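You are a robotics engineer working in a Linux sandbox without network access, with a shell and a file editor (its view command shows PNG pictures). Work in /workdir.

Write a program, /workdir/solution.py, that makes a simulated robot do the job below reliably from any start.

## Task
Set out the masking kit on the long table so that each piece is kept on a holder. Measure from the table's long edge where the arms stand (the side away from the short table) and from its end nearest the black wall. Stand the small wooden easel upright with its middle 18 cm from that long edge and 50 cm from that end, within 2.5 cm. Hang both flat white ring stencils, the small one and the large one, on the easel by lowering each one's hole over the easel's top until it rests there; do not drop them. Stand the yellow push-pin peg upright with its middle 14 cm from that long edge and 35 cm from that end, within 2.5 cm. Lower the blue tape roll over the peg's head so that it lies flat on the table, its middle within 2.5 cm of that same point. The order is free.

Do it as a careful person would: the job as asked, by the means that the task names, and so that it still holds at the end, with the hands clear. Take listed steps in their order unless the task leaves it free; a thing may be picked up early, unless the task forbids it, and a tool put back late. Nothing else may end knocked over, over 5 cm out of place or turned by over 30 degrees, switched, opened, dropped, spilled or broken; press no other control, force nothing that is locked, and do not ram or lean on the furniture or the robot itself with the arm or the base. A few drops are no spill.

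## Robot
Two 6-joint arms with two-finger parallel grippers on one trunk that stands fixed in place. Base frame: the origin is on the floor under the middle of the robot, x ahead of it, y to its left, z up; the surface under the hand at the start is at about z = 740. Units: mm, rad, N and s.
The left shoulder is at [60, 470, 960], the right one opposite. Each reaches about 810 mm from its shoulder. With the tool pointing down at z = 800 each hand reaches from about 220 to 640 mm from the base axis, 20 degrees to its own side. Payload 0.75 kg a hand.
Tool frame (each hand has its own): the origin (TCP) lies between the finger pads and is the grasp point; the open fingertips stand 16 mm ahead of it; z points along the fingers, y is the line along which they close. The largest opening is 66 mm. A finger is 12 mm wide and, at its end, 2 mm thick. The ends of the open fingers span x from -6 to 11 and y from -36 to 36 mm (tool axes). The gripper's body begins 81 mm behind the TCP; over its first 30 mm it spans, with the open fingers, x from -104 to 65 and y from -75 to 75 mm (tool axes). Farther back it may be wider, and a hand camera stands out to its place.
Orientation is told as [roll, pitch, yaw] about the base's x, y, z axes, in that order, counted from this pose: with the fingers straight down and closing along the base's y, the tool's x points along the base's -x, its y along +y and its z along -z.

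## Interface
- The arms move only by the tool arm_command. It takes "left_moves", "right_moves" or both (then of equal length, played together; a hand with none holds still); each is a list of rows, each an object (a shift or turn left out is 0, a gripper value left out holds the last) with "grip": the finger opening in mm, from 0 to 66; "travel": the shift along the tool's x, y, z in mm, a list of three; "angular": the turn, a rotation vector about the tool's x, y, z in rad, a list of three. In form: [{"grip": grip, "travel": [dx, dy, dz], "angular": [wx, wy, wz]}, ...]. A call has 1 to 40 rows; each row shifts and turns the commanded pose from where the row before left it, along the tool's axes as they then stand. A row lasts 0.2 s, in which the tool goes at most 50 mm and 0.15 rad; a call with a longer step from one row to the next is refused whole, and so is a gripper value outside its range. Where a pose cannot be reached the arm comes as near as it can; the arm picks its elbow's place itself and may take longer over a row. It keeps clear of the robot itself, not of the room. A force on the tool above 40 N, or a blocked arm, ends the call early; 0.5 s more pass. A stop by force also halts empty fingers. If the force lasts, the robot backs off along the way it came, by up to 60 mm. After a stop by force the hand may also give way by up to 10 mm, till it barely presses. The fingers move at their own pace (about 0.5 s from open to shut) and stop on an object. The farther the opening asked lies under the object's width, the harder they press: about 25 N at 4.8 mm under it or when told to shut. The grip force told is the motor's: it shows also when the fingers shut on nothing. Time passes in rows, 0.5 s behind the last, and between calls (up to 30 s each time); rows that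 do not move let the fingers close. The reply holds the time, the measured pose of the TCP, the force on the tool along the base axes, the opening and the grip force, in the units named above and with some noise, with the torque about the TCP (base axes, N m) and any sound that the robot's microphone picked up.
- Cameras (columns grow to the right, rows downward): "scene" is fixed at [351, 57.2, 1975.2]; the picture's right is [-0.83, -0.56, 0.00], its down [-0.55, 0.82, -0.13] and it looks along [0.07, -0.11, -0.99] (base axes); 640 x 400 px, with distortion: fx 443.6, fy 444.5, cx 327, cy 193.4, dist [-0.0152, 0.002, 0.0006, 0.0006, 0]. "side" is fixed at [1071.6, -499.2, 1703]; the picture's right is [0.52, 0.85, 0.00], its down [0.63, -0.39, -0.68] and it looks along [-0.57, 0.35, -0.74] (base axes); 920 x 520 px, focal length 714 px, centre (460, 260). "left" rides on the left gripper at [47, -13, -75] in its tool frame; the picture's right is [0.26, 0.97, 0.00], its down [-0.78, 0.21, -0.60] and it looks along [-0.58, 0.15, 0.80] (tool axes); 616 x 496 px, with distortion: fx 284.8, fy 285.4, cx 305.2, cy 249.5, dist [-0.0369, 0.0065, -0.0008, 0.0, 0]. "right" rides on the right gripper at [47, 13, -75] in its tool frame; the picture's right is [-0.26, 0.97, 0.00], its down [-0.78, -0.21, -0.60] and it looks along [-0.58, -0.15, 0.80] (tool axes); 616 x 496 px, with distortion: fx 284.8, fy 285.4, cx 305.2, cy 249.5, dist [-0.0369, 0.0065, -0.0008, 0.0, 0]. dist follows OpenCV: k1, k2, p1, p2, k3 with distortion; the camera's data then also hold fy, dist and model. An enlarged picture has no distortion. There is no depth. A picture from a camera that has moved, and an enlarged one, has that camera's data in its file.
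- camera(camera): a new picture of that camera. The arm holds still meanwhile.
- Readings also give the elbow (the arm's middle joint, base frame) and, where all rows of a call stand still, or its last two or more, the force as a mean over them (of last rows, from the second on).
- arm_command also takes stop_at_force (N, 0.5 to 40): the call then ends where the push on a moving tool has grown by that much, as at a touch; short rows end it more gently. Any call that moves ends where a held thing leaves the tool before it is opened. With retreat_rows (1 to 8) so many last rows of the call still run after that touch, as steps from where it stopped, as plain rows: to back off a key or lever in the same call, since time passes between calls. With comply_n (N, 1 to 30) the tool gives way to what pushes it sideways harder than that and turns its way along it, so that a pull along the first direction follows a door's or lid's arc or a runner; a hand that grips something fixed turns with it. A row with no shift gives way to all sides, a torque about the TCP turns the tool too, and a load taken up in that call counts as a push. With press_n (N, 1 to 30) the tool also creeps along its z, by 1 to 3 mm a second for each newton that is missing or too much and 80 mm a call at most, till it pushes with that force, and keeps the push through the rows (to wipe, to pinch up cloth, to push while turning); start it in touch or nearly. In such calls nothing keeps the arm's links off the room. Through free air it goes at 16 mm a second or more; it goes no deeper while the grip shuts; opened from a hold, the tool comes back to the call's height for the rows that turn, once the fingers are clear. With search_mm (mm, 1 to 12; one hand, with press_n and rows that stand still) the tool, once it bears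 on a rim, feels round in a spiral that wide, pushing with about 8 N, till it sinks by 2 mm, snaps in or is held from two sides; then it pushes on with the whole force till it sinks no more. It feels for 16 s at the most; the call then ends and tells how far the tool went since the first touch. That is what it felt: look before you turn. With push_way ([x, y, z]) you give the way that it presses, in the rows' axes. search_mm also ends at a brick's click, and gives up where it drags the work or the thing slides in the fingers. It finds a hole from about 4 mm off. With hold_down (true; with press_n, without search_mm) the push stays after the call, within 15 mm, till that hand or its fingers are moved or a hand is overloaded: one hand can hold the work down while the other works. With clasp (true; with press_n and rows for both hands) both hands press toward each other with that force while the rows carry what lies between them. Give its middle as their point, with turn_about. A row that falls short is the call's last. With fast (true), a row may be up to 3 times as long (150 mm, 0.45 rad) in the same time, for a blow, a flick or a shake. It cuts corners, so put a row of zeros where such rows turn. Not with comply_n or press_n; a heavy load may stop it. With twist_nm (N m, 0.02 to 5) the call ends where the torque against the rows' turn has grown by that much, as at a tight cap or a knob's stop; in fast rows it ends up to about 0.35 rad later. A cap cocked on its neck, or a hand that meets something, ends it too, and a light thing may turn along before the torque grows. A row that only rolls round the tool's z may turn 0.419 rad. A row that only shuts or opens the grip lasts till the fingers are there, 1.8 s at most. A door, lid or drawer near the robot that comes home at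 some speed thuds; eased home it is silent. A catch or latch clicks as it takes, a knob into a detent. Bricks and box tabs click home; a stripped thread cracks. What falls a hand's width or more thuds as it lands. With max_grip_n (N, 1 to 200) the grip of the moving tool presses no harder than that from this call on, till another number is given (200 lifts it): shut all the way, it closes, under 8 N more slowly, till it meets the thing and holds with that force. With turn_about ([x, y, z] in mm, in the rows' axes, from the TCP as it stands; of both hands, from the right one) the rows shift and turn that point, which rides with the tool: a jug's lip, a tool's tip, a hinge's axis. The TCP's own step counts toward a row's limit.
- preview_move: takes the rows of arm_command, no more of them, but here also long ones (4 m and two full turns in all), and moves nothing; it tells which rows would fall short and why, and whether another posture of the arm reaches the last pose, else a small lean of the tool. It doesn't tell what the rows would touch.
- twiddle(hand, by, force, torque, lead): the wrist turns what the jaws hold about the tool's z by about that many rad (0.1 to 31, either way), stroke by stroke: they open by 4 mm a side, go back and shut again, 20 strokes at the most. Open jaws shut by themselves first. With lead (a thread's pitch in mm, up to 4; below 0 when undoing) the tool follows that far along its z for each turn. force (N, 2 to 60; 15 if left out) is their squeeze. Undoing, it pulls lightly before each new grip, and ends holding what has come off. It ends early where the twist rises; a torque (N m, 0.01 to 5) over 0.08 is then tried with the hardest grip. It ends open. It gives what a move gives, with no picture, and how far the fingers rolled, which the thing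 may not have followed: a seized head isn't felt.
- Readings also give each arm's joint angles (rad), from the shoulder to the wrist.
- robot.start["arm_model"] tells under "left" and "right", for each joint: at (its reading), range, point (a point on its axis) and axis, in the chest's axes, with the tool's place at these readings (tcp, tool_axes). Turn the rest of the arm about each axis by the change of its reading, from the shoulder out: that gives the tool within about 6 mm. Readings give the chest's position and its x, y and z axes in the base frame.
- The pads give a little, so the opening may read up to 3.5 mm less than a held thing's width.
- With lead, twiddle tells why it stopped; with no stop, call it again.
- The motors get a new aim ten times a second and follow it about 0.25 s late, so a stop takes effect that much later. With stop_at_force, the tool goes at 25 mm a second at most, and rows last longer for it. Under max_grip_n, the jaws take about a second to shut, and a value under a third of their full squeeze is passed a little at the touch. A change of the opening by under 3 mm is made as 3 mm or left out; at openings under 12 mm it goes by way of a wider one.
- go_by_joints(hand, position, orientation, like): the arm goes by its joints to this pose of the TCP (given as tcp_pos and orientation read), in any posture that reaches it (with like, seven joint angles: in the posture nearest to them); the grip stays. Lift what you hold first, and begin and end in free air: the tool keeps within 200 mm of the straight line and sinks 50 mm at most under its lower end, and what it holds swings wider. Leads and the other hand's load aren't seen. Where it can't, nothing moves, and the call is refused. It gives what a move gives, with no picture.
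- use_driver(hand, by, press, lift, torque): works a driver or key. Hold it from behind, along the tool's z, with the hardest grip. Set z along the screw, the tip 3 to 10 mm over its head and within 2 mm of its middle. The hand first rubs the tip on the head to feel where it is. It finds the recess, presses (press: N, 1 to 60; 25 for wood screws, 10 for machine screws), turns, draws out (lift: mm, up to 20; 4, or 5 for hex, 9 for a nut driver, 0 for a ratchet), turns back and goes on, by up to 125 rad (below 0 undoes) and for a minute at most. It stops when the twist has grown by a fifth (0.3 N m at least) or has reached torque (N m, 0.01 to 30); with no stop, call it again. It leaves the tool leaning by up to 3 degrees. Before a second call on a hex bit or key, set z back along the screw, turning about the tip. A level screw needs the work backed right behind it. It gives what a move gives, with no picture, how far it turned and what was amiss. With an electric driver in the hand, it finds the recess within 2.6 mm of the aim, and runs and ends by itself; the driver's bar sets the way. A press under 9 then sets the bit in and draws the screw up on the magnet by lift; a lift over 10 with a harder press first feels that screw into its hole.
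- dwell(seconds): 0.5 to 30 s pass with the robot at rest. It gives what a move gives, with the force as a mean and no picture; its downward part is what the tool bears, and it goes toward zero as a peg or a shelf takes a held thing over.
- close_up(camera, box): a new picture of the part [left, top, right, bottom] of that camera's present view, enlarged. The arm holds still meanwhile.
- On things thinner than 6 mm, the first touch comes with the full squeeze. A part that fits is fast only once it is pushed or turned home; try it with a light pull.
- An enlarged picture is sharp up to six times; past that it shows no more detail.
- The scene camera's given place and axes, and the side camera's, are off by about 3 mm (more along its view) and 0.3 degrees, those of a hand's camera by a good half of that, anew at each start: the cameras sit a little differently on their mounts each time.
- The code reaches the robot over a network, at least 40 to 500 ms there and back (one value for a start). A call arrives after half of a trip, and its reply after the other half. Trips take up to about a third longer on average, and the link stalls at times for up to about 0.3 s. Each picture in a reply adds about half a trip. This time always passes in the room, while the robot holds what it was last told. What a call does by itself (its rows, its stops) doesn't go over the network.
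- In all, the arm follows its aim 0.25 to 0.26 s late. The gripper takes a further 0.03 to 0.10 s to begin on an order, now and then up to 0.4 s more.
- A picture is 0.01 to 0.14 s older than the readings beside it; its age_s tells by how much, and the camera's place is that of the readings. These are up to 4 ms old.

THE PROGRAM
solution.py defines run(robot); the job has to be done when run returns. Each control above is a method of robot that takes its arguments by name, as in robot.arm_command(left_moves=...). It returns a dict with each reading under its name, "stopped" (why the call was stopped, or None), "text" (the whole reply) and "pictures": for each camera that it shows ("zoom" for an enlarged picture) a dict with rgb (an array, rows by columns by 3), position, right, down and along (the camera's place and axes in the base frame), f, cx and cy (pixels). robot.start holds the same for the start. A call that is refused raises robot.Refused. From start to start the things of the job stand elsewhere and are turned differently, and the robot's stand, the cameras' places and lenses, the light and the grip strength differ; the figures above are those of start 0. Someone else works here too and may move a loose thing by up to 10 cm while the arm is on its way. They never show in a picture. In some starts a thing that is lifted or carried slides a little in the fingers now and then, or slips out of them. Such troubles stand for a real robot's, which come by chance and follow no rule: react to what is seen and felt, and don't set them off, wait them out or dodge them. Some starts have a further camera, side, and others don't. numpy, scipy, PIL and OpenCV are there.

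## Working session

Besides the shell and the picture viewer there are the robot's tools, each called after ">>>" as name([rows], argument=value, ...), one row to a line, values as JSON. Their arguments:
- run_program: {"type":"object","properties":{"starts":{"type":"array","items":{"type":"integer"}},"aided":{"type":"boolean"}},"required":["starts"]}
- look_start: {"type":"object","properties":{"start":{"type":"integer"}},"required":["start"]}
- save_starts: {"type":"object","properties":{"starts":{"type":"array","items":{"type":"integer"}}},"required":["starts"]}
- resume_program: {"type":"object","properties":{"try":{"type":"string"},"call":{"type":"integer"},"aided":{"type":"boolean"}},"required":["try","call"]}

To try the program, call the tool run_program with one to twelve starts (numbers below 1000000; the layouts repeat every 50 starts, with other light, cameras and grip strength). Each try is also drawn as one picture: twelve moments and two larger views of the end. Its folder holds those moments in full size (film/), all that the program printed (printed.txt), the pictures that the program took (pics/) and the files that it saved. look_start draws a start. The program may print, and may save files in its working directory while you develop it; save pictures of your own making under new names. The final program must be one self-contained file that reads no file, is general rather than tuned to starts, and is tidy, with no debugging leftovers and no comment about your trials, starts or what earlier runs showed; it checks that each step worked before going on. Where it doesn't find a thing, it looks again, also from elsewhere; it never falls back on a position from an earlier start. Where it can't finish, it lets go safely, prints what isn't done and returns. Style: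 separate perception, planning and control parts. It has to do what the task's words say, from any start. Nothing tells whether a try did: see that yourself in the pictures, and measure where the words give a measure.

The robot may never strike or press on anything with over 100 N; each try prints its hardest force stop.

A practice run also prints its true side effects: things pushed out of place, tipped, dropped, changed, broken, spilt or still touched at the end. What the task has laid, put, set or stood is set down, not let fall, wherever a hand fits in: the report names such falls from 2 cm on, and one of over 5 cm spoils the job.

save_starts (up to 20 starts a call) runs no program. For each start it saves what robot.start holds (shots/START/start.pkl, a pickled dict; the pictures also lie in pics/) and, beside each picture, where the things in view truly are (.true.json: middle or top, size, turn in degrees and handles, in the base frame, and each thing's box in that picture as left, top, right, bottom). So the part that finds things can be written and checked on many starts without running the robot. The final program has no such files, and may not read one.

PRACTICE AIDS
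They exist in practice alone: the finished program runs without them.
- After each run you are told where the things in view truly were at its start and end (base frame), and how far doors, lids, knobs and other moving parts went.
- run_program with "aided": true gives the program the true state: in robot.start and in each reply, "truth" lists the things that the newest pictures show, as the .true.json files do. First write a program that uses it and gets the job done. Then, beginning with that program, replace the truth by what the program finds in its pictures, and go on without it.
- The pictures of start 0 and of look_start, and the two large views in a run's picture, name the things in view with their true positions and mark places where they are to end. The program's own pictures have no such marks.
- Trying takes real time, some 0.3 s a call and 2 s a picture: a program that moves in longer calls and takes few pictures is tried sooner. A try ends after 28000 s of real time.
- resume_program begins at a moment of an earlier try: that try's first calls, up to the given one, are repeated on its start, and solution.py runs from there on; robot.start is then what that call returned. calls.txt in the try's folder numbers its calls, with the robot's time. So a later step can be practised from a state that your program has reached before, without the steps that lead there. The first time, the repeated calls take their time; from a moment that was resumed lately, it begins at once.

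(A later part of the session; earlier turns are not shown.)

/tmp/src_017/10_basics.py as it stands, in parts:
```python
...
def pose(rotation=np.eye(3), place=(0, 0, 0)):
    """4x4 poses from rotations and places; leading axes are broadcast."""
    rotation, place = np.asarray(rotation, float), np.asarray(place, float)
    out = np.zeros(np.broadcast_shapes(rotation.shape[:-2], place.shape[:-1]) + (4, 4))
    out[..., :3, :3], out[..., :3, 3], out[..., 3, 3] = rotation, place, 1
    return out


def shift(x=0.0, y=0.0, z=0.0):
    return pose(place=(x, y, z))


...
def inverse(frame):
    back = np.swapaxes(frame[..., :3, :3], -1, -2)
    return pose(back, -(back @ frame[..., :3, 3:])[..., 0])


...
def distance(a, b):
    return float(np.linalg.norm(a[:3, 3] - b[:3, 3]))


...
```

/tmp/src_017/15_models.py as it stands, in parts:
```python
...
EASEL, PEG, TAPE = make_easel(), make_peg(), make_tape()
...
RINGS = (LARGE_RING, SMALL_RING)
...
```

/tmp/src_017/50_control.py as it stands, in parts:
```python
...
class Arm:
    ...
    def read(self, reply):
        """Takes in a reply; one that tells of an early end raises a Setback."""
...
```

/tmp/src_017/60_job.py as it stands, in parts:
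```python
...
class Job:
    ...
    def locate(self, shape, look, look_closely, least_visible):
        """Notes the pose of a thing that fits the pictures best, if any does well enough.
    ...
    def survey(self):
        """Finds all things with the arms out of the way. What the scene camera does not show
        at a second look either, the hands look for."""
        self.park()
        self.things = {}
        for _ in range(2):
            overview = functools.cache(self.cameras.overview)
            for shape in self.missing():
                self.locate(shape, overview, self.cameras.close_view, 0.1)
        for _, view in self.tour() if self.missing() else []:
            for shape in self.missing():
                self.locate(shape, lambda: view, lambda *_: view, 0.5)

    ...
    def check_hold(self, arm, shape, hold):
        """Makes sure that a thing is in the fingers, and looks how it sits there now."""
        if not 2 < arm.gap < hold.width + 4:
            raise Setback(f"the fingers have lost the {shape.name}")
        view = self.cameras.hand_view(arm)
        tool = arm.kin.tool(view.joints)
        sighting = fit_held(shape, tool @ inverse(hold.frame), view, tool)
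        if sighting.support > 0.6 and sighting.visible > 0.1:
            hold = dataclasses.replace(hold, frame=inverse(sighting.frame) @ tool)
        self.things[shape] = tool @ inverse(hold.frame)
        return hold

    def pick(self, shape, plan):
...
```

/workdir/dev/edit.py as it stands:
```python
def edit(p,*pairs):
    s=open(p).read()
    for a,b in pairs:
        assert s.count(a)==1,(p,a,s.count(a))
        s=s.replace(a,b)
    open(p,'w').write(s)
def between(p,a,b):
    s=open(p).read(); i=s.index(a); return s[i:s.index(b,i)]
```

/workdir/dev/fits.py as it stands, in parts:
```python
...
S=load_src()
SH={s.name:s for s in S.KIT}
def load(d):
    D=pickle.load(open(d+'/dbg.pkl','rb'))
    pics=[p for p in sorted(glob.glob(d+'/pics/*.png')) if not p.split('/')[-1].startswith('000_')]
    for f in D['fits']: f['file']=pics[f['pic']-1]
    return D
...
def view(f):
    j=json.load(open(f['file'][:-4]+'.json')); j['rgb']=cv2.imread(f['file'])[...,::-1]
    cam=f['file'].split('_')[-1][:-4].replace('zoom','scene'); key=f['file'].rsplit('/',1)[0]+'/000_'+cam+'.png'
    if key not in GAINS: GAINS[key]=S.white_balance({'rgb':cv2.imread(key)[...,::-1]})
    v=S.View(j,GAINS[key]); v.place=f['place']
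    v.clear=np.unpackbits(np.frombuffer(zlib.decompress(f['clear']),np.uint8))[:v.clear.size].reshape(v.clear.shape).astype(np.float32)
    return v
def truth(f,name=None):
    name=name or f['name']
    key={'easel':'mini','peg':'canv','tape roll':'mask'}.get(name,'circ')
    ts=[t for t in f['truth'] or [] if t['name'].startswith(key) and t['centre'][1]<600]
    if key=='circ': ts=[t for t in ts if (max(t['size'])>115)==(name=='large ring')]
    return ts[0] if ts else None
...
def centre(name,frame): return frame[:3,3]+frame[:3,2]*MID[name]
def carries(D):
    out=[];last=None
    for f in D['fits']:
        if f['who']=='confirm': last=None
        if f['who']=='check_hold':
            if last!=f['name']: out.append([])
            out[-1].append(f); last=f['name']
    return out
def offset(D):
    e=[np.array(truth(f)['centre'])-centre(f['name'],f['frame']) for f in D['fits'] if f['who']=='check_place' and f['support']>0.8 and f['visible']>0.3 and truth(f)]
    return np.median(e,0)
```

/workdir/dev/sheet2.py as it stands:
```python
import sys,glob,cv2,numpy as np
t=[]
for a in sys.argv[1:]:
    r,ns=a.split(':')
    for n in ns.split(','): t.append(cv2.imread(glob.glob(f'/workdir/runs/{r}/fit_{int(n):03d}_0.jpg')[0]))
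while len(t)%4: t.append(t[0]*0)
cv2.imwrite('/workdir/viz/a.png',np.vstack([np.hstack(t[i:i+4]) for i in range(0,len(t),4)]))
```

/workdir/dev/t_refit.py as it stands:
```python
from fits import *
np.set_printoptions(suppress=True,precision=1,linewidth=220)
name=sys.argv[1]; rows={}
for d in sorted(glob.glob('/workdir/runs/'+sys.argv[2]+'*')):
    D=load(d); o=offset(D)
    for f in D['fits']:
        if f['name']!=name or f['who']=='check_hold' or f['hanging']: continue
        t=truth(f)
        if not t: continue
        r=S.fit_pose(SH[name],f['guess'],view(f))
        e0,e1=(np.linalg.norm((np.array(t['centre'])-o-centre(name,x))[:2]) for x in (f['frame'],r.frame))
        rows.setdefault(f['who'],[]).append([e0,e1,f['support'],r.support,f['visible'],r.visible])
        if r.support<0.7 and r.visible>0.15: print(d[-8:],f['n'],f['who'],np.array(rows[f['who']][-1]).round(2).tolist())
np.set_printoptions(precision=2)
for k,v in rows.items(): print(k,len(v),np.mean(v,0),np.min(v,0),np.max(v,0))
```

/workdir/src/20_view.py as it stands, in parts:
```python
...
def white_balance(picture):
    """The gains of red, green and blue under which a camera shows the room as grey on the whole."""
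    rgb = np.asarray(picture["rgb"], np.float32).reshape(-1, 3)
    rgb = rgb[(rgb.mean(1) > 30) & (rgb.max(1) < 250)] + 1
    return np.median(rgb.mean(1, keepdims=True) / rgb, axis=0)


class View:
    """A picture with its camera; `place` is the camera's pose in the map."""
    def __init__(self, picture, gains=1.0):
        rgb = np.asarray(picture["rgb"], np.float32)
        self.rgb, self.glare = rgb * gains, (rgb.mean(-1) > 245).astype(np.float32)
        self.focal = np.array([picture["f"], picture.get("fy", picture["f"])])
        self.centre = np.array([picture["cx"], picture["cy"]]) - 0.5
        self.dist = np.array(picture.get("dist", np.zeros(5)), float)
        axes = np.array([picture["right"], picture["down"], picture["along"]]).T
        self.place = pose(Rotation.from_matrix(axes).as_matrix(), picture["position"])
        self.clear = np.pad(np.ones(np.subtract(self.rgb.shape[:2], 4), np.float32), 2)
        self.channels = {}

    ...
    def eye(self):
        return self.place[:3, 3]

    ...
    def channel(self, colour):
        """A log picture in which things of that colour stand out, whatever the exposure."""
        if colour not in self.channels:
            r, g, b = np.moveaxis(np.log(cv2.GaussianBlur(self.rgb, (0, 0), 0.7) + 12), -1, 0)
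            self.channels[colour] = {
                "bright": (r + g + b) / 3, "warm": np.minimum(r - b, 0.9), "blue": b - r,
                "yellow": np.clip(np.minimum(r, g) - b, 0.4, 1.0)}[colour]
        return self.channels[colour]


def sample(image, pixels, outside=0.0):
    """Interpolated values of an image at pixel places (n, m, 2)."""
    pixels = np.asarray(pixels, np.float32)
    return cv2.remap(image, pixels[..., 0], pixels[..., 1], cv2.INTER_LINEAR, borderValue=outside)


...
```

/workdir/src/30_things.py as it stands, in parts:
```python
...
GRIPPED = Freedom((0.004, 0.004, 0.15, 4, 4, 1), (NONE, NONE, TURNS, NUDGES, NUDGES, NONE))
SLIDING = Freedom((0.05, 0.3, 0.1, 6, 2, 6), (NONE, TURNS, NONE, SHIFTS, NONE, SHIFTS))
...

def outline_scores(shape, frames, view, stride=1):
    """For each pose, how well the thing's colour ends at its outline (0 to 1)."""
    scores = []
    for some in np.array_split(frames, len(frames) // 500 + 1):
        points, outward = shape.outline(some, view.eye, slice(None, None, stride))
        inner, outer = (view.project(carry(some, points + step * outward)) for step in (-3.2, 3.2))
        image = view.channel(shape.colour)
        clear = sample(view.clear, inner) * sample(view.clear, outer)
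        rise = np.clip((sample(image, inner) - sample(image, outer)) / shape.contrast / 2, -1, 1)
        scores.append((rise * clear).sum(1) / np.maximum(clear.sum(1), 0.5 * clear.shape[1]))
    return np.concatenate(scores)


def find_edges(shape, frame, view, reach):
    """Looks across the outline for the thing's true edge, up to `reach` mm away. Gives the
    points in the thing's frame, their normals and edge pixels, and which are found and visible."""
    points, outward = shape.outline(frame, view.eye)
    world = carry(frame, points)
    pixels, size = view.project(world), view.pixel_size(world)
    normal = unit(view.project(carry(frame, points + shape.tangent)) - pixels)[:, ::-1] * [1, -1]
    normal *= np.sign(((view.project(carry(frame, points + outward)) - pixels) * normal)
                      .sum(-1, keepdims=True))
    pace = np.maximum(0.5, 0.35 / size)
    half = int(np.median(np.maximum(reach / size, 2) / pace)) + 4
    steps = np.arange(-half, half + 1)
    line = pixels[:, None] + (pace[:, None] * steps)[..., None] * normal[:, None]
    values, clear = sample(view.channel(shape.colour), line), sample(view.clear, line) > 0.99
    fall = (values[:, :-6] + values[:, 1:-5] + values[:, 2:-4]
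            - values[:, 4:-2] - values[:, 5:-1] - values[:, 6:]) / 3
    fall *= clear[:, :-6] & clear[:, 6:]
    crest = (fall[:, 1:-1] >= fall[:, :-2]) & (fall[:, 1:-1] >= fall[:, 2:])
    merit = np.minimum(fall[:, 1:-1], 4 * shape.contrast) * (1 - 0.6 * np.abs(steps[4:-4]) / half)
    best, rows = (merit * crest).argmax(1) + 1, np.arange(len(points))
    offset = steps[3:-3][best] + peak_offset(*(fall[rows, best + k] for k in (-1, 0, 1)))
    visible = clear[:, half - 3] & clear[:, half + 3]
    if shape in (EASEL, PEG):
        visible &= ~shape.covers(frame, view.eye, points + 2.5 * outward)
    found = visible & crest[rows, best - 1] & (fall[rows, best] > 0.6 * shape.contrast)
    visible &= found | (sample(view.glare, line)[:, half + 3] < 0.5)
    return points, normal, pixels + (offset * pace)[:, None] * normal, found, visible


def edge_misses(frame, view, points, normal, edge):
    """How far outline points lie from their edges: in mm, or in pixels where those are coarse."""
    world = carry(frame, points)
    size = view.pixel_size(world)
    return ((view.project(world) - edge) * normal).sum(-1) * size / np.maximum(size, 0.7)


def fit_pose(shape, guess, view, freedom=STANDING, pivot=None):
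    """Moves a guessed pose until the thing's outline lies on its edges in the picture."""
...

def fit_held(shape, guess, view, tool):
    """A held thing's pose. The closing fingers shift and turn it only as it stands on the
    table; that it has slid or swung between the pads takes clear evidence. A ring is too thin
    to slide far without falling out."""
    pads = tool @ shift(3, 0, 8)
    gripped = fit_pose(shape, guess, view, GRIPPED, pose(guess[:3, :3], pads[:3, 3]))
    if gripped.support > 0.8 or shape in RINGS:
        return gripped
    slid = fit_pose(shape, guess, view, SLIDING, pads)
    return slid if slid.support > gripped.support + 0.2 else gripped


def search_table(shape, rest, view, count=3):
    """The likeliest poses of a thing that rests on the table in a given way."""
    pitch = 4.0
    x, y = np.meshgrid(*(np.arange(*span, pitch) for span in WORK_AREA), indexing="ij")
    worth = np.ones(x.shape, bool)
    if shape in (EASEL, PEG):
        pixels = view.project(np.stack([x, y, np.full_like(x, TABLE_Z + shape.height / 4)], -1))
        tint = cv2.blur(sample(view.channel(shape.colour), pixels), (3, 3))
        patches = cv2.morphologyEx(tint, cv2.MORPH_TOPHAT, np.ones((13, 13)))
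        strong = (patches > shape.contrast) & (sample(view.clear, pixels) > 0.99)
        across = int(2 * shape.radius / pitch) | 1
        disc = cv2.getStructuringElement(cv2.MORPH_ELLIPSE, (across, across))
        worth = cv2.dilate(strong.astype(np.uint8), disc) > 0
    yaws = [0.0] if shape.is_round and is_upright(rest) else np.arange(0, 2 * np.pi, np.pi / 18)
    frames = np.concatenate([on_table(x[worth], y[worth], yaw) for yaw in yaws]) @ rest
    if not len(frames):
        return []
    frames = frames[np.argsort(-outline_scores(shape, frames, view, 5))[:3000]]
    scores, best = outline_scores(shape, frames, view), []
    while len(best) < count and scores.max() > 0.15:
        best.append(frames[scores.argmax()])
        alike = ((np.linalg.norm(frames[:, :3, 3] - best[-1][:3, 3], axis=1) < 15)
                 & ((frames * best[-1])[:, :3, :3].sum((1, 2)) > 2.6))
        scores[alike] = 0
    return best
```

```bash
cd /workdir; grep -E "fit#" runs/024_start1106/log.txt | head -22 | cut -c1-170; grep -E "large ring.*(check_hold|check_place)" runs/024_start1001/log.txt | cut -c1-170; python dev/sheet2.py 024_start1001:89,90,95 024_start1106:4,5,6,7,8
```

```text
[  36.3]   fit#1 small ring sup 1.00 vis 1.00 mis 0.17 [259.4  61.6   0.2] yaw 0 tilt 0.2 d [ 1.4 -2.4  0.2] rot [-0.   0.2  0. ] confirm
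[  36.3]   fit#2 large ring sup 1.00 vis 1.00 mis 0.16 [264.  210.9   0.2] yaw 0 tilt 0.2 d [ 2.  -1.1  0.2] rot [0.  0.2 0. ] confirm
[  36.3]   fit#3 tape roll sup 1.00 vis 1.00 mis 0.21 [ 428.9 -304.5    0.3] yaw -0 tilt 0.0 d [ 2.9 -0.5  0.3] rot [-0.  0. -0.] confirm
[  36.3]   fit#4 peg sup 0.48 vis 0.85 mis 0.92 [ 564.9 -183.6    0. ] yaw -0 tilt 0.0 d [-1.1  0.4  0. ] rot [-0. -0. -0.] confirm
[  36.3]   fit#5 peg sup 0.23 vis 1.00 mis 1.39 [ 545.1 -187.7   11.4] yaw -167 tilt 90.0 d [ 1.9 -1.1 -0. ] rot [ 3.3  0.  -0. ] confirm
[  36.3]   fit#6 peg sup 0.21 vis 1.00 mis 1.46 [ 572.8 -181.3   11.4] yaw 19 tilt 90.0 d [ 0.   0.1 -0. ] rot [ 8.9 -0.  -0. ] confirm
[  36.3]   fit#7 peg sup 0.21 vis 1.00 mis 1.37 [ 573.8 -174.    11.4] yaw 78 tilt 90.0 d [  7.8 -13.   -0. ] rot [-11.8  -0.   -0. ] confirm
[  36.3]   fit#8 easel sup 0.98 vis 0.78 mis 0.26 [602.5 171.3   0.1] yaw -40 tilt 0.1 d [ 0.5 -0.7  0.1] rot [-0.  -0.   0.1] confirm
[  36.3]   fit#9 peg sup 0.48 vis 0.85 mis 0.93 [ 564.9 -183.6    0. ] yaw 0 tilt 0.0 d [-1.1  0.4  0. ] rot [-0. -0.  0.] confirm
[  36.3]   fit#10 peg sup 0.20 vis 1.00 mis 1.44 [ 545.7 -188.6   11.4] yaw -165 tilt 90.0 d [ 2.5 -2.  -0. ] rot [ 5.3  0.  -0. ] confirm
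[  36.3]   fit#11 peg sup 0.27 vis 1.00 mis 1.34 [ 571.6 -182.2   11.4] yaw 14 tilt 90.0 d [-1.1 -0.8 -0. ] rot [ 3.8 -0.  -0. ] confirm
[  36.3]   fit#12 peg sup 0.21 vis 1.00 mis 1.37 [ 573.8 -174.    11.4] yaw 78 tilt 90.0 d [  7.8 -13.   -0. ] rot [-11.6  -0.    0. ] confirm
[  84.8]   fit#13 peg sup 0.83 vis 0.97 mis 0.97 [ 564.9 -187.2   -0.2] yaw -0 tilt 0.0 d [-1.1 -3.2 -0.2] rot [-0. -0. -0.] confirm
[  89.5]   fit#14 small ring sup 1.00 vis 0.90 mis 0.35 [258.7  62.1   0.2] yaw 0 tilt 0.2 d [-0.7  0.5 -0. ] rot [-0. -0. -0.] watch
[  89.5]   fit#15 large ring sup 1.00 vis 0.30 mis 0.20 [262.9 211.9   0.3] yaw 0 tilt 0.2 d [-1.1  1.   0. ] rot [-0. -0.  0.] watch
[  89.5]   fit#16 tape roll sup 1.00 vis 1.00 mis 0.36 [ 429.3 -304.1    0.3] yaw 0 tilt 0.1 d [ 0.4  0.3 -0. ] rot [-0.  0. -0.] watch
[  89.5]   fit#17 peg sup 0.68 vis 0.85 mis 0.92 [ 563.8 -184.9   -0.3] yaw 0 tilt 0.0 d [-1.1  2.3 -0. ] rot [ 0.  0. -0.] watch
[  89.5]   fit#18 easel sup 1.00 vis 0.62 mis 0.39 [601.5 169.4  -0.3] yaw -40 tilt 0.1 d [-0.9 -1.8 -0.3] rot [-0.1 -0.1 -0.4] check_place
[  91.8]   fit#19 easel sup 0.99 vis 0.70 mis 0.40 [601.7 170.   -0.3] yaw -40 tilt 0.1 d [-0.8 -1.3 -0.3] rot [-0.  -0.1 -0.4] check_place
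[  95.3]   fit#20 easel sup 0.96 vis 0.50 mis 0.38 [601.3 169.9   0.5] yaw -40 tilt 0.2 d [-0.4 -0.1  0.5] rot [-0.1 -0.1  0.1] check_place
[  97.7]   fit#21 easel sup 0.97 vis 0.48 mis 0.33 [600.4 170.   -0.2] yaw -40 tilt 0.2 d [-0.8  0.1 -0.2] rot [-0.1 -0.1 -0.1] check_place
[ 100.8]   fit#22 easel sup 1.00 vis 0.30 mis 0.33 [601.8 170.6  24.8] yaw -40 tilt 0.2 d [-0.3 -0.4 -0.1] rot [-0.  -0.   0.4] check_hold
[ 176.8]   fit#86 large ring sup 0.96 vis 0.47 mis 0.28 [356.4 267.2  -0.2] yaw 165 tilt 0.1 d [-0.7  4.2 -0.2] rot [-0.  -0.1  0. ] check_place
[ 180.9]   fit#87 large ring sup 0.99 vis 0.89 mis 0.26 [355.1 265.6  -0.6] yaw 165 tilt 0.3 d [-1.9  2.6 -0.6] rot [-0.3 -0.1 -0. ] check_place
[ 184.9]   fit#88 large ring sup 0.98 vis 0.66 mis 0.28 [356.2 265.5   0.5] yaw 165 tilt 0.2 d [ 1.1 -0.1  0.5] rot [-0.2  0.1 -0. ] check_place
[ 190.7]   fit#89 large ring sup 0.98 vis 0.53 mis 0.31 [354.7 265.4   0.3] yaw 165 tilt 0.1 d [-1.5 -0.1  0.3] rot [ 0.  -0.1  0. ] check_place
[ 194.3]   fit#90 large ring sup 0.38 vis 0.27 mis 1.24 [359.1 286.3  24.8] yaw 166 tilt 1.2 d [-2.7 21.9  0.2] rot [0. 0. 0.] check_hold
[ 199.9]   fit#95 large ring sup 0.68 vis 0.23 mis 1.08 [426.3 160.4 137.4] yaw -179 tilt 4.6 d [-6.6 20.5 -0.3] rot [ 0. -0.  0.] check_hold
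[ 225.5]   fit#109 large ring sup 0.96 vis 0.95 mis 0.35 [356.8 266.8  -0.9] yaw 165 tilt 0.1 d [-1.   2.8 -0.9] rot [-0.1 -0.1  0. ] check_place
[ 229.6]   fit#110 large ring sup 0.97 vis 0.67 mis 0.33 [355.8 265.6  -0.3] yaw 165 tilt 0.2 d [-2.   1.7 -0.3] rot [-0.1 -0.1  0. ] check_place
[ 234.5]   fit#111 large ring sup 0.96 vis 0.55 mis 0.31 [355.4 265.9   0.1] yaw 165 tilt 0.1 d [-0.4  0.3  0.1] rot [-0.  -0.1 -0. ] check_place
[ 240.2]   fit#112 large ring sup 0.95 vis 0.46 mis 0.36 [355.2 265.7   0.3] yaw 165 tilt 0.1 d [-0.2 -0.3  0.3] rot [-0.  -0.1  0. ] check_place
[ 243.7]   fit#113 large ring sup 0.52 vis 0.34 mis 1.16 [351.8 269.7  24.7] yaw 165 tilt 0.6 d [-2.9  3.9 -0.3] rot [-0. -0. -0.] check_hold
[ 249.2]   fit#118 large ring sup 1.00 vis 0.29 mis 0.27 [434.9 134.6 152.3] yaw -178 tilt 5.0 d [-0.4 -0.1  0. ] rot [0. 0. 0.] check_hold
[ 254.1]   fit#123 large ring sup 1.00 vis 0.29 mis 0.19 [495.4  36.4 171.3] yaw -165 tilt 7.9 d [-0.1  0.2  0.1] rot [ 0. -0.  0.] check_hold
[ 260.3]   fit#125 large ring sup 1.00 vis 0.29 mis 0.34 [497.4  34.6  54.1] yaw -165 tilt 8.4 d [-0.   0.1  0.2] rot [0. 0. 0.] check_hold
```

View /workdir/viz/a.png

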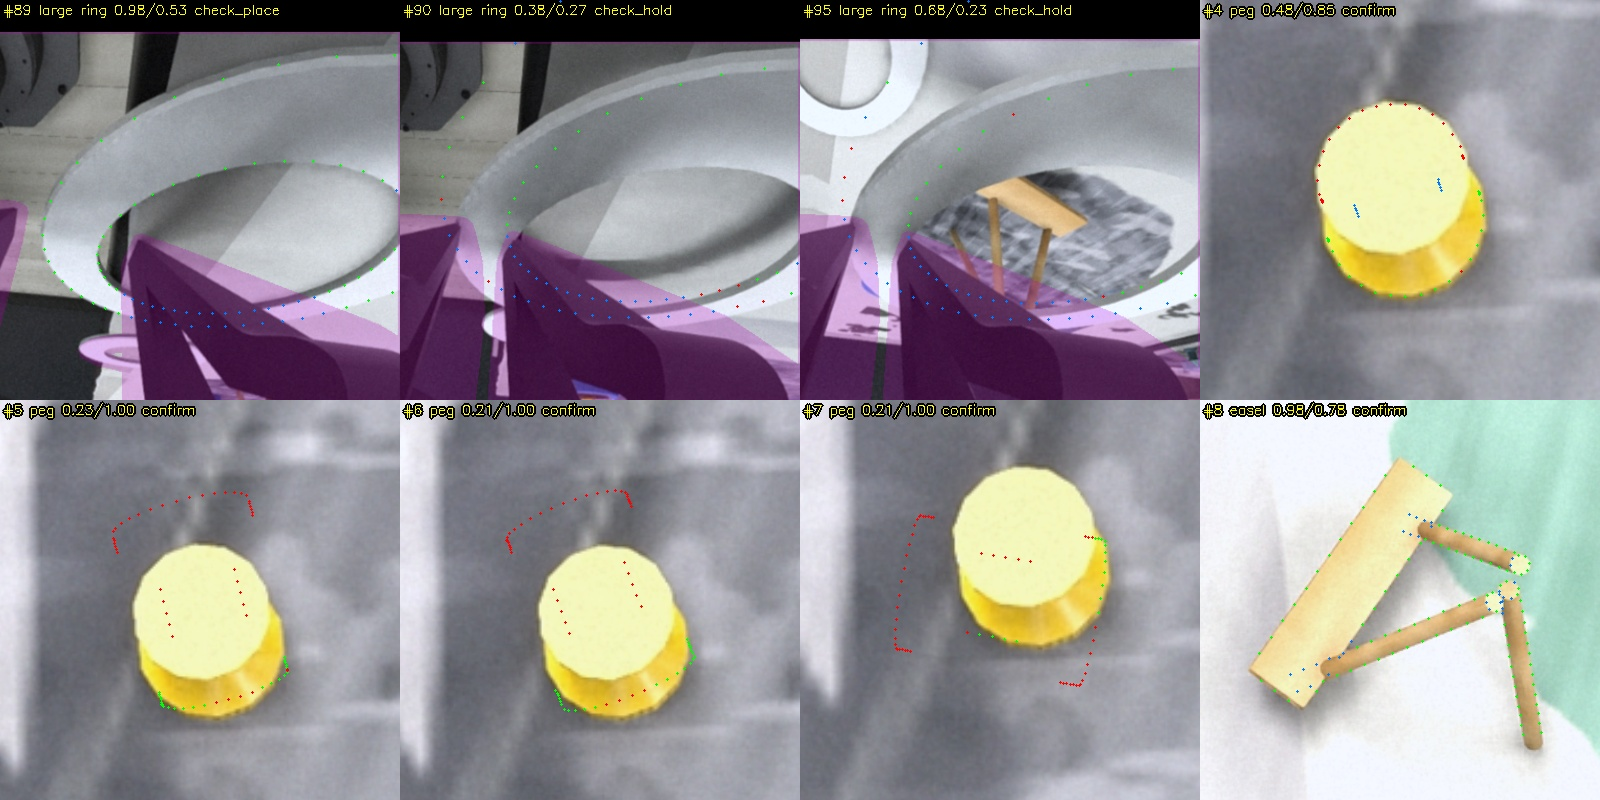

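```bash
cd /workdir/dev; cat t_held.py; cat > t_heldring.py <<'E'
from fits import *
np.set_printoptions(suppress=True,precision=2,linewidth=220)
rows=[]
for d in sorted(sum((glob.glob('/workdir/runs/'+a+'*') for a in sys.argv[1:]),[])):
    D=load(d); o=offset(D)
    for c in carries(D):
      for i,f in enumerate(c):
        if 'ring' not in f['name'] : continue
        t=truth(f)
        if not t: continue
        t=np.array(t['centre'])-o
        rows.append((f['support'],f['visible'],np.linalg.norm((f['frame']-f['guess'])[:3,3]),np.linalg.norm((t-centre(f['name'],f['guess']))[:2]),np.linalg.norm((t-centre(f['name'],f['frame']))[:2]),i,d[-9:],f['n']))
v=np.array([r[:6] for r in rows]); print(len(v))
for lo,hi in ((0,.6),(.6,.7),(.7,.8),(.8,.9),(.9,1.1)):
    m=(v[:,0]>lo)&(v[:,0]<=hi)
    if m.any(): print(lo,hi,m.sum(),'moved',np.percentile(v[m,2],[50,95,100]),'err guess',np.percentile(v[m,3],[50,95,100]),'err fit',np.percentile(v[m,4],[50,95,100]))
for r in sorted(rows,key=lambda r:-r[2])[:14]: print(np.array(r[:6]),r[6:])
E
python t_heldring.py 010 011 012 016 017 024
```

```text
from fits import *
np.set_printoptions(suppress=True,precision=2,linewidth=220)
name=sys.argv[1]; rows=[]
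for d in sorted(sum((glob.glob('/workdir/runs/'+a+'*') for a in sys.argv[2:]),[])):
    D=load(d); o=offset(D); F=D['fits']
    for f,g in zip(F,F[1:]):
        if f['name']!=name or f['who']!='check_hold' or not truth(f): continue
        v=view(f); r=S.fit_pose(SH[name],f['guess'],v,S.GRIPPED,f['pivot']); t=np.array(truth(f)['centre'])-o
        rows.append([np.linalg.norm(t-centre(name,x)) for x in (f['guess'],f['frame'],r.frame)]+[f['support'],r.support,f['visible'],r.visible])
print(len(rows)); print(np.percentile(rows,[0,5,50,95,100],axis=0))
493
0 0.6 39 moved [ 5.12 13.87 22.08] err guess [ 1.43  4.53 11.67] err fit [ 5.11 14.89 22.28]
0.6 0.7 18 moved [ 0.92  8.09 21.57] err guess [1.2  3.08 3.75] err fit [ 1.61  5.89 20.47]
0.7 0.8 42 moved [ 0.73  5.23 13.88] err guess [ 1.57  6.36 12.63] err fit [1.46 3.9  6.59]
0.8 0.9 120 moved [ 0.37  4.91 15.91] err guess [ 1.09  4.23 13.03] err fit [1.17 3.45 4.72]
0.9 1.1 274 moved [ 0.53  7.06 12.41] err guess [ 1.7   6.31 15.68] err fit [1.23 3.63 6.53]
[ 0.38  0.27 22.08  0.21 22.28  0.  ] ('start1001', 90)
[ 0.68  0.23 21.57  2.97 20.47  1.  ] ('start1001', 95)
[ 0.85  0.34 15.91 13.03  2.88  0.  ] ('_start770', 90)
[ 0.4   0.31 14.32  1.2  15.51  1.  ] ('_start510', 95)
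[ 0.8   0.26 13.88 12.63  1.3   1.  ] ('_start878', 95)
[ 0.28  0.56 13.82  2.22 14.82  1.  ] ('6_start73', 121)
[ 1.    0.19 12.41 12.91  2.12  0.  ] ('10_start3', 103)
[ 0.2   0.61 11.73  1.42 10.31  1.  ] ('_start770', 121)
[ 0.41  0.3  11.43  2.19 11.78  1.  ] ('6_start66', 95)
[ 0.42  0.34 11.19  2.58 13.55  2.  ] ('_start455', 100)
[ 0.25  0.38 10.82  1.34 10.93  1.  ] ('2_start69', 95)
[ 0.89  0.19 10.68  7.01  2.13  0.  ] ('10_start6', 90)
[ 1.    0.28 10.61 15.68  5.1   0.  ] ('6_start51', 90)
[0.49 0.47 9.99 1.47 6.73 1.  ] ('0_start20', 121)
```

```bash
cd /workdir/dev; cat > t_unsigned.py <<'E'
from fits import *
import inspect,re
np.set_printoptions(suppress=True,precision=2,linewidth=220)
src=open('/workdir/src/30_things.py').read()
a=src[src.index('def outline_scores'):src.index('def edge_misses')]
a=a.replace("        scores.append((rise","        rise = np.maximum(rise, -W[0] * rise) if W[0] else rise\n        scores.append((rise").replace("    fall *= clear","    fall = np.maximum(fall, -W[1] * fall) if W[1] else fall\n    fall *= clear")
S.W=[0,0]; exec(a,S.__dict__)
rows={}
for d in sorted(sum((glob.glob('/workdir/runs/'+a+'*') for a in sys.argv[1:]),[])):
    D=load(d); o=offset(D)
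    for c in carries(D):
      for i,f in enumerate(c):
        if 'ring' not in f['name'] : continue
        t=truth(f)
        if not t: continue
        t=np.array(t['centre'])-o; v=view(f)
        for w in ((0,0),(1,1),(0.5,0.5),(0.5,1)):
            S.W[:]=w
            r=S.fit_pose(SH[f['name']],f['guess'],v,S.GRIPPED,f['pivot'])
            rows.setdefault(w,[]).append((r.support,r.visible,np.linalg.norm((t-centre(f['name'],f['guess']))[:2]),np.linalg.norm((t-centre(f['name'],r.frame))[:2]),r.misfit,d[-9:],f['n']))
pickle.dump(rows,open('/tmp/uns.pkl','wb'))
for w,R in rows.items():
    v=np.array([r[:5] for r in R]); print(w,len(v),'sup',np.percentile(v[:,0],[0,1,5,25,50]),'err',np.percentile(v[:,3],[50,90,95,99,100]))
    for th in (0.6,0.75,0.85):
        e=np.where(v[:,0]>th,v[:,3],v[:,2]); print('    th',th,'accepted',(v[:,0]>th).sum(),'final err',e.mean().round(2),np.percentile(e,[50,90,95,99,100]))
    print('    worst',[(np.array(r[:5]),r[5:]) for r in sorted(R,key=lambda r:-r[3])[:4]])
E
time python t_unsigned.py 010 011 012 016 017 024
```

```text
(0, 0) 493 sup [0.2  0.33 0.49 0.84 0.92] err [ 1.31  3.7   5.25 13.65 22.28]
    th 0.6 accepted 452 final err 1.59 [ 1.25  3.08  3.83  5.32 20.47]
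    th 0.75 accepted 418 final err 1.58 [ 1.26  3.06  3.83  5.32 12.91]
    th 0.85 accepted 358 final err 1.64 [ 1.26  3.16  3.96  6.56 13.03]
    worst [(array([ 0.38,  0.27,  0.21, 22.28,  1.24]), ('start1001', 90)), (array([ 0.68,  0.23,  2.97, 20.47,  1.08]), ('start1001', 95)), (array([ 0.37,  0.2 ,  6.5 , 20.19,  1.32]), ('1_start21', 102)), (array([ 0.4 ,  0.31,  1.2 , 15.51,  1.24]), ('_start510', 95))]
(1, 1) 493 sup [0.36 0.41 0.52 0.88 0.95] err [ 1.57  7.17 13.79 18.18 20.41]
    th 0.6 accepted 438 final err 2.12 [ 1.44  4.21  6.1  14.38 20.41]
    th 0.75 accepted 413 final err 1.79 [ 1.38  3.55  4.68  6.57 15.68]
    th 0.85 accepted 384 final err 1.77 [ 1.37  3.5   4.51  7.38 15.68]
    worst [(array([ 0.63,  0.28,  0.12, 20.41,  1.01]), ('10_start6', 102)), (array([ 0.36,  0.29,  0.44, 19.67,  1.2 ]), ('10_start6', 95)), (array([ 0.55,  0.46,  5.34, 18.79,  1.09]), ('0_start11', 90)), (array([ 0.41,  0.28,  0.29, 18.65,  1.24]), ('_start206', 101))]
(0.5, 0.5) 493 sup [0.29 0.37 0.5  0.89 0.95] err [ 1.41  4.71  8.98 15.79 20.33]
    th 0.6 accepted 454 final err 1.81 [ 1.35  3.58  4.48  7.84 19.46]
    th 0.75 accepted 431 final err 1.67 [ 1.32  3.38  4.14  6.45 12.63]
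    th 0.85 accepted 395 final err 1.69 [ 1.31  3.42  4.21  6.57 13.03]
    worst [(array([ 0.3 ,  0.21,  6.5 , 20.33,  1.36]), ('1_start21', 102)), (array([ 0.69,  0.27,  1.66, 19.46,  0.97]), ('1_start21', 116)), (array([ 0.29,  0.29,  0.44, 19.12,  1.33]), ('10_start6', 95)), (array([ 0.39,  0.29,  1.74, 18.3 ,  1.16]), ('2_start27', 102))]
(0.5, 1) 493 sup [0.34 0.42 0.56 0.9  0.95] err [ 1.44  5.06  8.94 16.71 21.1 ]
    th 0.6 accepted 457 final err 1.95 [ 1.37  3.8   5.14 12.75 21.1 ]
    th 0.75 accepted 433 final err 1.71 [ 1.36  3.45  4.26  6.5  12.91]
    th 0.85 accepted 399 final err 1.71 [ 1.33  3.41  4.24  6.57 13.03]
    worst [(array([ 0.61,  0.19,  6.5 , 21.1 ,  1.03]), ('1_start21', 102)), (array([ 0.36,  0.29,  0.44, 19.67,  1.2 ]), ('10_start6', 95)), (array([ 0.61,  0.29,  1.74, 18.55,  0.96]), ('2_start27', 102)), (array([ 0.42,  0.27,  6.11, 17.25,  1.12]), ('start1014', 90))]
real	2m35.812s
user	2m34.360s
sys	0m0.649s
```

```bash
cd /workdir; python - <<'E'
exec(open('dev/edit.py').read())
edit('src/60_job.py',('''        sighting = fit_held(shape, tool @ inverse(hold.frame), view, tool)
        if sighting.support > 0.6 and sighting.visible > 0.1:
            hold = dataclasses.replace(hold, frame=inverse(sighting.frame) @ tool)
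        self.things[shape] = tool @ inverse(hold.frame)
        return hold
''','''        self.things[shape] = fit_held(shape, tool @ inverse(hold.frame), view, tool)
        return dataclasses.replace(hold, frame=inverse(self.things[shape]) @ tool)
'''))
p='src/30_things.py'
edit(p,(between(p,'def fit_held','def search_table'),'''def fit_held(shape, guess, view, tool):
    """A held thing's pose; the farther from the guess, the clearer the evidence has to be.
    The closing fingers shift and turn a thing only as it stands on the table. Later it may
    slide or swing between the pads, except a ring, which is too thin for that."""
    pads = tool @ shift(3, 0, 8)
    best = fit_pose(shape, guess, view, GRIPPED, pose(guess[:3, :3], pads[:3, 3]))
    if best.support < 0.8 and shape not in RINGS:
        slid = fit_pose(shape, guess, view, SLIDING, pads)
        best = slid if slid.support > best.support + 0.2 else best
    least_support = min(0.6 + distance(best.frame, guess) / 80, 0.85)
    return best.frame if best.support > least_support and best.visible > 0.1 else guess


'''),
('''    visible &= found | (sample(view.glare, line)[:, half + 3] < 0.5)
''','''    visible &= found | (sample(view.glare, line)[:, [half - 3, half + 3]].max(1) < 0.5)
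'''))
edit('src/20_view.py',("(rgb.mean(-1) > 245)","(np.median(rgb, -1) > 245)"))
E
cd dev; cat > t_yellow.py <<'E'
from fits import *
np.set_printoptions(suppress=True,precision=2,linewidth=220)
res={}
for d in sorted(sum((glob.glob('/workdir/runs/'+a+'*') for a in sys.argv[1:]),[])):
    D=load(d); o=offset(D); seen=set()
    for f in D['fits']:
        if f['name']!='peg' or f['visible']<0.3 or f['who'] not in('check_place','confirm','watch') or f['guess'][2,2]<0.9: continue
        t=truth(f)
        if not t or np.linalg.norm(np.array(t['centre'])-o-centre('peg',f['guess']))>8: continue
        key=(f['who'],tuple(np.round(f['guess'][:2,3]/30)),round(f['visible'],1))
        if f['who']!='check_place' and key in seen: continue
        seen.add(key)
        v=view(f); t=np.array(t['centre'])-o
        r,g,b=np.moveaxis(np.log(cv2.GaussianBlur(v.rgb,(0,0),0.7)+12),-1,0)
        for lo,hi in ((0.4,1.0),(0.25,1.1),(0.1,1.1),(0.1,1.3)):
            v.channels['yellow']=np.clip(np.minimum(r,g)-b,lo,hi)
            s=S.fit_pose(S.PEG,f['guess'],v)
            res.setdefault((f['who'],lo,hi),[]).append([s.support,s.misfit,np.linalg.norm((t-centre('peg',s.frame))[:2]),s.visible,d[-9:],f['n']])
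for k,R in sorted(res.items()):
    v=np.array([r[:4] for r in R]); print(k,len(v),'sup',np.percentile(v[:,0],[0,1,5,25]),'mis',v[:,1].mean().round(3),'err',np.percentile(v[:,2],[50,95,100]),'vis',np.percentile(v[:,3],[0,1,5]),[r[4:] for r in sorted(R)[:3]])
E
time python t_yellow.py 010 011 012 017 024
```

```text
('check_place', 0.1, 1.1) 262 sup [0.61 0.82 0.89 1.  ] mis 0.309 err [1.13 3.67 6.03] vis [0.29 0.33 0.44] [['10_start3', 35], ['2_start69', 35], ['_start404', 38]]
('check_place', 0.1, 1.3) 262 sup [0.62 0.8  0.88 1.  ] mis 0.274 err [1.12 3.7  6.05] vis [0.29 0.33 0.44] [['10_start3', 35], ['2_start69', 35], ['_start404', 38]]
('check_place', 0.25, 1.1) 262 sup [0.75 0.81 0.86 1.  ] mis 0.277 err [1.13 3.63 6.25] vis [0.27 0.33 0.44] [['_start404', 38], ['10_start3', 35], ['_start404', 37]]
('check_place', 0.4, 1.0) 262 sup [0.73 0.78 0.81 1.  ] mis 0.29 err [1.16 3.49 7.49] vis [0.27 0.33 0.44] [['_start404', 38], ['_start404', 37], ['1_start14', 38]]
('confirm', 0.1, 1.1) 128 sup [0.86 0.9  1.   1.  ] mis 0.276 err [1.04 2.7  3.78] vis [0.82 0.85 0.85] [['start1170', 54], ['_start113', 4], ['_start113', 65]]
('confirm', 0.1, 1.3) 128 sup [0.88 0.9  1.   1.  ] mis 0.225 err [1.   2.74 3.83] vis [0.82 0.85 0.85] [['_start113', 4], ['start1170', 54], ['_start113', 65]]
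('confirm', 0.25, 1.1) 128 sup [0.89 0.92 1.   1.  ] mis 0.213 err [1.04 2.69 3.81] vis [0.42 0.54 0.85] [['_start113', 4], ['start1170', 54], ['_start561', 55]]
('confirm', 0.4, 1.0) 128 sup [0.52 0.86 0.98 1.  ] mis 0.252 err [1.04 2.67 3.81] vis [0.42 0.54 0.85] [['1_start22', 54], ['start1106', 13], ['start1106', 95]]
('watch', 0.1, 1.1) 158 sup [0.79 0.81 0.89 1.  ] mis 0.441 err [2.07 5.76 7.49] vis [0.29 0.36 0.51] [['_start770', 58], ['_start717', 70], ['start1058', 58]]
('watch', 0.1, 1.3) 158 sup [0.71 0.72 0.75 0.83] mis 0.526 err [2.8  7.23 9.47] vis [0.26 0.33 0.45] [['start1014', 72], ['2_start27', 58], ['10_start9', 9]]
('watch', 0.25, 1.1) 158 sup [0.55 0.68 0.77 0.84] mis 0.573 err [2.86 6.05 7.62] vis [0.29 0.34 0.5 ] [['start1014', 9], ['0_start11', 58], ['0_start20', 9]]
('watch', 0.4, 1.0) 158 sup [0.48 0.51 0.61 0.75] mis 0.711 err [3.48 6.16 7.59] vis [0.27 0.33 0.47] [['0_start20', 9], ['start1006', 71], ['1_start26', 58]]
real	2m15.248s
user	2m13.552s
sys	0m1.188s
```

```bash
cd /workdir; python - <<'E'
exec(open('dev/edit.py').read())
edit('src/20_view.py',("np.clip(np.minimum(r, g) - b, 0.4, 1.0)","np.clip(np.minimum(r, g) - b, 0.1, 1.1)"))
edit('src/60_job.py',('''                self.locate(shape, overview, self.cameras.close_view, 0.1)
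''','''                least_visible = 0.1 if shape is EASEL else 0.25     # the rings cover most of it
                self.locate(shape, overview, self.cameras.close_view, least_visible)
'''))
E
cd dev; cat t_lie.py; cat > t_search.py <<'E'
from fits import *
import time
np.set_printoptions(suppress=True,precision=2,linewidth=220)
out={}
for d in sorted(glob.glob('/workdir/shots/1???')):
    st=pickle.load(open(d+'/start.pkl','rb')); pic=st['pictures']['scene']
    v=S.View(pic,S.white_balance(pic)); tr=json.load(open(d+'/pics/000_scene.true.json'))
    tr=tr['things'] if isinstance(tr,dict) else tr
    for name in sys.argv[1:]:
        t=truth({'truth':tr},name)
        if not t: continue
        t0=time.time(); g=S.search_table(SH[name],np.eye(4),v)
        e=[round(np.linalg.norm(x[:2,3]-t['centre'][:2])) for x in g]
        rank=next((i for i,x in enumerate(e) if x<20),9)
        out.setdefault(name,[]).append((rank,time.time()-t0))
        if rank: print(d[-4:],name,e,t['centre'],flush=True)
for k,v in out.items(): print(k,len(v),np.bincount([x[0] for x in v]),np.percentile([x[1] for x in v],[50,100]))
E
time python t_search.py peg; python t_held.py peg 011 017 024
```

```text
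from fits import *
import time
np.set_printoptions(suppress=True,precision=2,linewidth=220)
D=load('/workdir/runs/013_start52'); F={f['n']:f for f in D['fits']}
print(truth(F[47]))
for n in (47,54,58,65,68,132,4,36):
    v=view(F[n]); print('fit',n)
    for rest in S.PEG.rests:
        t0=time.time(); G=S.search_table(S.PEG,rest,v); t1=time.time()-t0
        for g in G:
            s=S.fit_pose(S.PEG,S.PEG.at_rest(g),v)
            print(f'   {t1:.1f}s',centre('peg',s.frame),s.frame[:3,2],f'{s.support:.2f} {s.visible:.2f} {s.misfit:.2f}')
peg 120 [120] [0.02 0.03]
128
[[0.18 0.29 0.35 0.62 0.6  0.24 0.21]
 [0.59 0.58 0.59 0.75 0.76 0.26 0.26]
 [1.87 1.88 1.96 1.   1.   0.45 0.44]
 [4.02 4.4  4.51 1.   1.   0.56 0.56]
 [6.57 6.43 6.6  1.   1.   0.59 0.59]]
real	0m10.593s
user	0m9.739s
sys	0m0.602s
```

```bash
cd /workdir/dev; python t_lie.py; time python t_search.py easel "tape roll" "large ring" "small ring"; for n in "large ring" "small ring" easel "tape roll"; do echo $n; python t_refit.py "$n" 024; done
```

```text
< truncated: earlier output is in /tmp/bash_jobs.1000/8c833ad8d50d/stdout >
 [536.89  -2.   755.05] [ 0. -0.  1.] 0.56 0.65 1.03
   0.1s [540.3   -4.77 751.27] [ 0.94 -0.35 -0.  ] 1.00 0.85 0.41
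   0.1s [539.29  -4.07 751.48] [-0.95  0.3   0.  ] 0.96 0.83 0.35
   0.1s [561.6   -4.9  751.32] [ 0.97  0.25 -0.  ] 0.60 0.53 0.93
fit 65
   0.0s [545.48   1.71 754.99] [-0.  0.  1.] 0.50 0.48 0.96
   0.0s [545.38  -1.99 754.92] [0. 0. 1.] 0.72 0.59 0.74
   0.1s [540.25  -4.72 751.32] [ 0.94 -0.35 -0.  ] 1.00 0.52 0.37
   0.1s [539.31  -4.67 751.39] [-0.91  0.42  0.  ] 0.74 0.47 0.64
   0.1s [540.24  -4.67 751.35] [ 0.93 -0.36 -0.  ] 1.00 0.52 0.37
fit 68
   0.0s [534.94   9.24 755.  ] [-0.  0.  1.] 0.38 0.61 1.15
   0.0s [533.62 -15.22 754.99] [ 0. -0.  1.] 0.22 0.83 1.34
   0.0s [545.97   6.06 755.  ] [0. 0. 1.] 0.38 0.56 1.10
   0.1s [539.42  -3.92 751.31] [-0.95  0.3   0.  ] 0.98 0.85 0.54
   0.1s [540.02  -4.33 751.04] [ 0.94 -0.34 -0.  ] 1.00 0.85 0.46
   0.1s [553.94   4.45 751.41] [0.65 0.76 0.  ] 0.42 0.50 1.15
fit 132
   0.0s [556.14  -1.5  754.98] [ 0. -0.  1.] 0.22 0.95 1.32
   0.0s [518.65 -14.92 754.89] [ 0. -0.  1.] 0.24 0.89 1.30
   0.0s [532.5  -14.28 755.01] [-0. -0.  1.] 0.23 0.91 1.34
   0.1s [540.56  -3.01 750.39] [ 0.94 -0.35 -0.  ] 1.00 1.00 0.35
   0.1s [539.39  -2.69 750.92] [-0.96  0.27 -0.  ] 0.82 1.00 0.71
   0.1s [538.27  -5.61 751.64] [-0.58  0.81 -0.  ] 0.29 0.98 1.33
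fit 4
   0.0s [525.67   8.45 755.1 ] [-0.  0.  1.] 0.86 0.85 0.83
   0.1s [530.04   6.87 751.4 ] [-0.66  0.75 -0.  ] 0.18 1.00 1.45
   0.1s [527.11  12.53 751.4 ] [-0.79 -0.61  0.  ] 0.17 1.00 1.48
   0.1s [520.68   7.96 751.4 ] [ 0.66  0.75 -0.  ] 0.26 1.00 1.42
fit 36
   0.0s [526.25  10.54 755.2 ] [ 0. -0.  1.] 1.00 0.85 0.21
   0.0s [526.25  10.54 755.19] [ 0. -0.  1.] 1.00 0.85 0.21
   0.0s [526.25  10.53 755.21] [ 0. -0.  1.] 1.00 0.85 0.21
   0.1s [524.31  14.99 751.44] [-0.49 -0.87  0.  ] 0.23 1.00 1.37
   0.1s [523.    11.42 751.36] [ 0.79  0.62 -0.  ] 0.36 1.00 1.31
   0.1s [531.48  11.11 751.41] [-0.41  0.91 -0.  ] 0.26 1.00 1.37
1002 large ring [480, 416, 7] [265.0, 310.0, 742.0]
1059 large ring [482, 4, 585] [265.0, 210.0, 742.0]
1112 large ring [467, 392, 55] [315.0, 260.0, 742.0]
1118 large ring [480, 50, 433] [265.0, 310.0, 742.0]
1123 small ring [409, 425, 374] [310.0, 111.0, 742.0]
1154 large ring [78, 474, 650] [315.0, 260.0, 742.0]
easel 120 [120] [2.38 4.41]
tape roll 120 [120] [0.38 0.86]
large ring 120 [115   1   1   0   0   0   0   0   0   3] [0.39 0.87]
small ring 120 [119   0   0   0   0   0   0   0   0   1] [0.38 0.81]
large ring
confirm 34 [1.44 1.44 0.99 0.99 1.   1.  ] [0.38 0.38 0.97 0.97 1.   1.  ] [2.9 2.9 1.  1.  1.  1. ]
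watch 101 [1.86 1.86 0.99 0.99 0.78 0.78] [0.6  0.6  0.94 0.96 0.27 0.27] [4.01 4.01 1.   1.   1.   1.  ]
check_place 36 [1.85 1.85 0.98 0.99 0.6  0.6 ] [0.46 0.46 0.93 0.95 0.27 0.27] [4.09 4.09 1.   1.   1.   0.98]
small ring
start353 113 check_place [72.15, 72.15, 0.19, 0.19, 0.82, 0.82]
start353 114 confirm [77.41, 77.41, 0.18, 0.18, 1.0, 1.0]
confirm 45 [2.86 2.86 0.98 0.98 1.   1.  ] [0.37 0.37 0.18 0.18 1.   1.  ] [77.41 77.41  1.    1.    1.    1.  ]
watch 100 [1.38 1.38 0.95 0.95 0.79 0.79] [0.28 0.28 0.   0.   0.   0.  ] [3.8 3.8 1.  1.  1.  1. ]
check_place 38 [3.13 3.13 0.97 0.98 0.75 0.75] [0.41 0.41 0.19 0.19 0.46 0.46] [72.15 72.15  1.    1.    1.    1.  ]
easel
tart1058 134 confirm [43.12, 43.12, 0.35, 0.35, 0.36, 0.36]
tart1106 192 confirm [41.31, 41.31, 0.32, 0.32, 0.36, 0.36]
tart1106 193 confirm [8.16, 8.16, 0.3, 0.3, 0.51, 0.51]
tart1106 195 confirm [19.79, 19.79, 0.28, 0.28, 0.33, 0.33]
tart1106 196 confirm [28.88, 28.88, 0.22, 0.22, 0.36, 0.36]
tart1106 197 confirm [42.64, 42.64, 0.24, 0.24, 0.4, 0.4]
confirm 61 [4.39 4.39 0.85 0.85 0.49 0.49] [0.57 0.57 0.22 0.22 0.16 0.16] [43.12 43.12  1.    1.    0.8   0.8 ]
check_place 48 [2.19 2.19 0.96 0.96 0.43 0.43] [0.43 0.43 0.83 0.83 0.01 0.01] [12.26 12.26  1.    1.    0.77  0.77]
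watch 104 [2.07 2.07 0.92 0.92 0.53 0.53] [0.21 0.21 0.73 0.73 0.08 0.08] [4.54 4.54 1.   1.   0.78 0.78]
tape roll
Still running in the background as job /tmp/bash_jobs.1000/8c833ad8d50d (pid 11328).
real	7m59.586s
user	7m55.590s
sys	0m3.694s
```

```bash
cd /workdir; python - <<'E'
import cv2,numpy as np
a=[cv2.imread(f'shots/{s}/pics/000_scene.png') for s in (1002,1059,1112,1118,1123,1154)]
cv2.imwrite('viz/a.png',np.vstack([np.hstack(a[:3]),np.hstack(a[3:])]))
E
tail -5 /tmp/bash_jobs.1000/8c833ad8d50d/stdout
```

```text
watch 104 [2.07 2.07 0.92 0.92 0.53 0.53] [0.21 0.21 0.73 0.73 0.08 0.08] [4.54 4.54 1.   1.   0.78 0.78]
tape roll
confirm 52 [1.34 1.34 0.99 0.99 1.   1.  ] [0.21 0.21 0.95 0.95 1.   1.  ] [2.57 2.57 1.   1.   1.   1.  ]
watch 104 [1.39 1.39 0.93 0.93 0.88 0.88] [0.36 0.36 0.   0.   0.   0.  ] [2.89 2.89 1.   1.   1.   1.  ]
check_place 32 [1.3  1.3  0.99 0.99 0.74 0.74] [0.08 0.08 0.94 0.94 0.54 0.54] [2.68 2.68 1.   1.   1.   1.  ]
```

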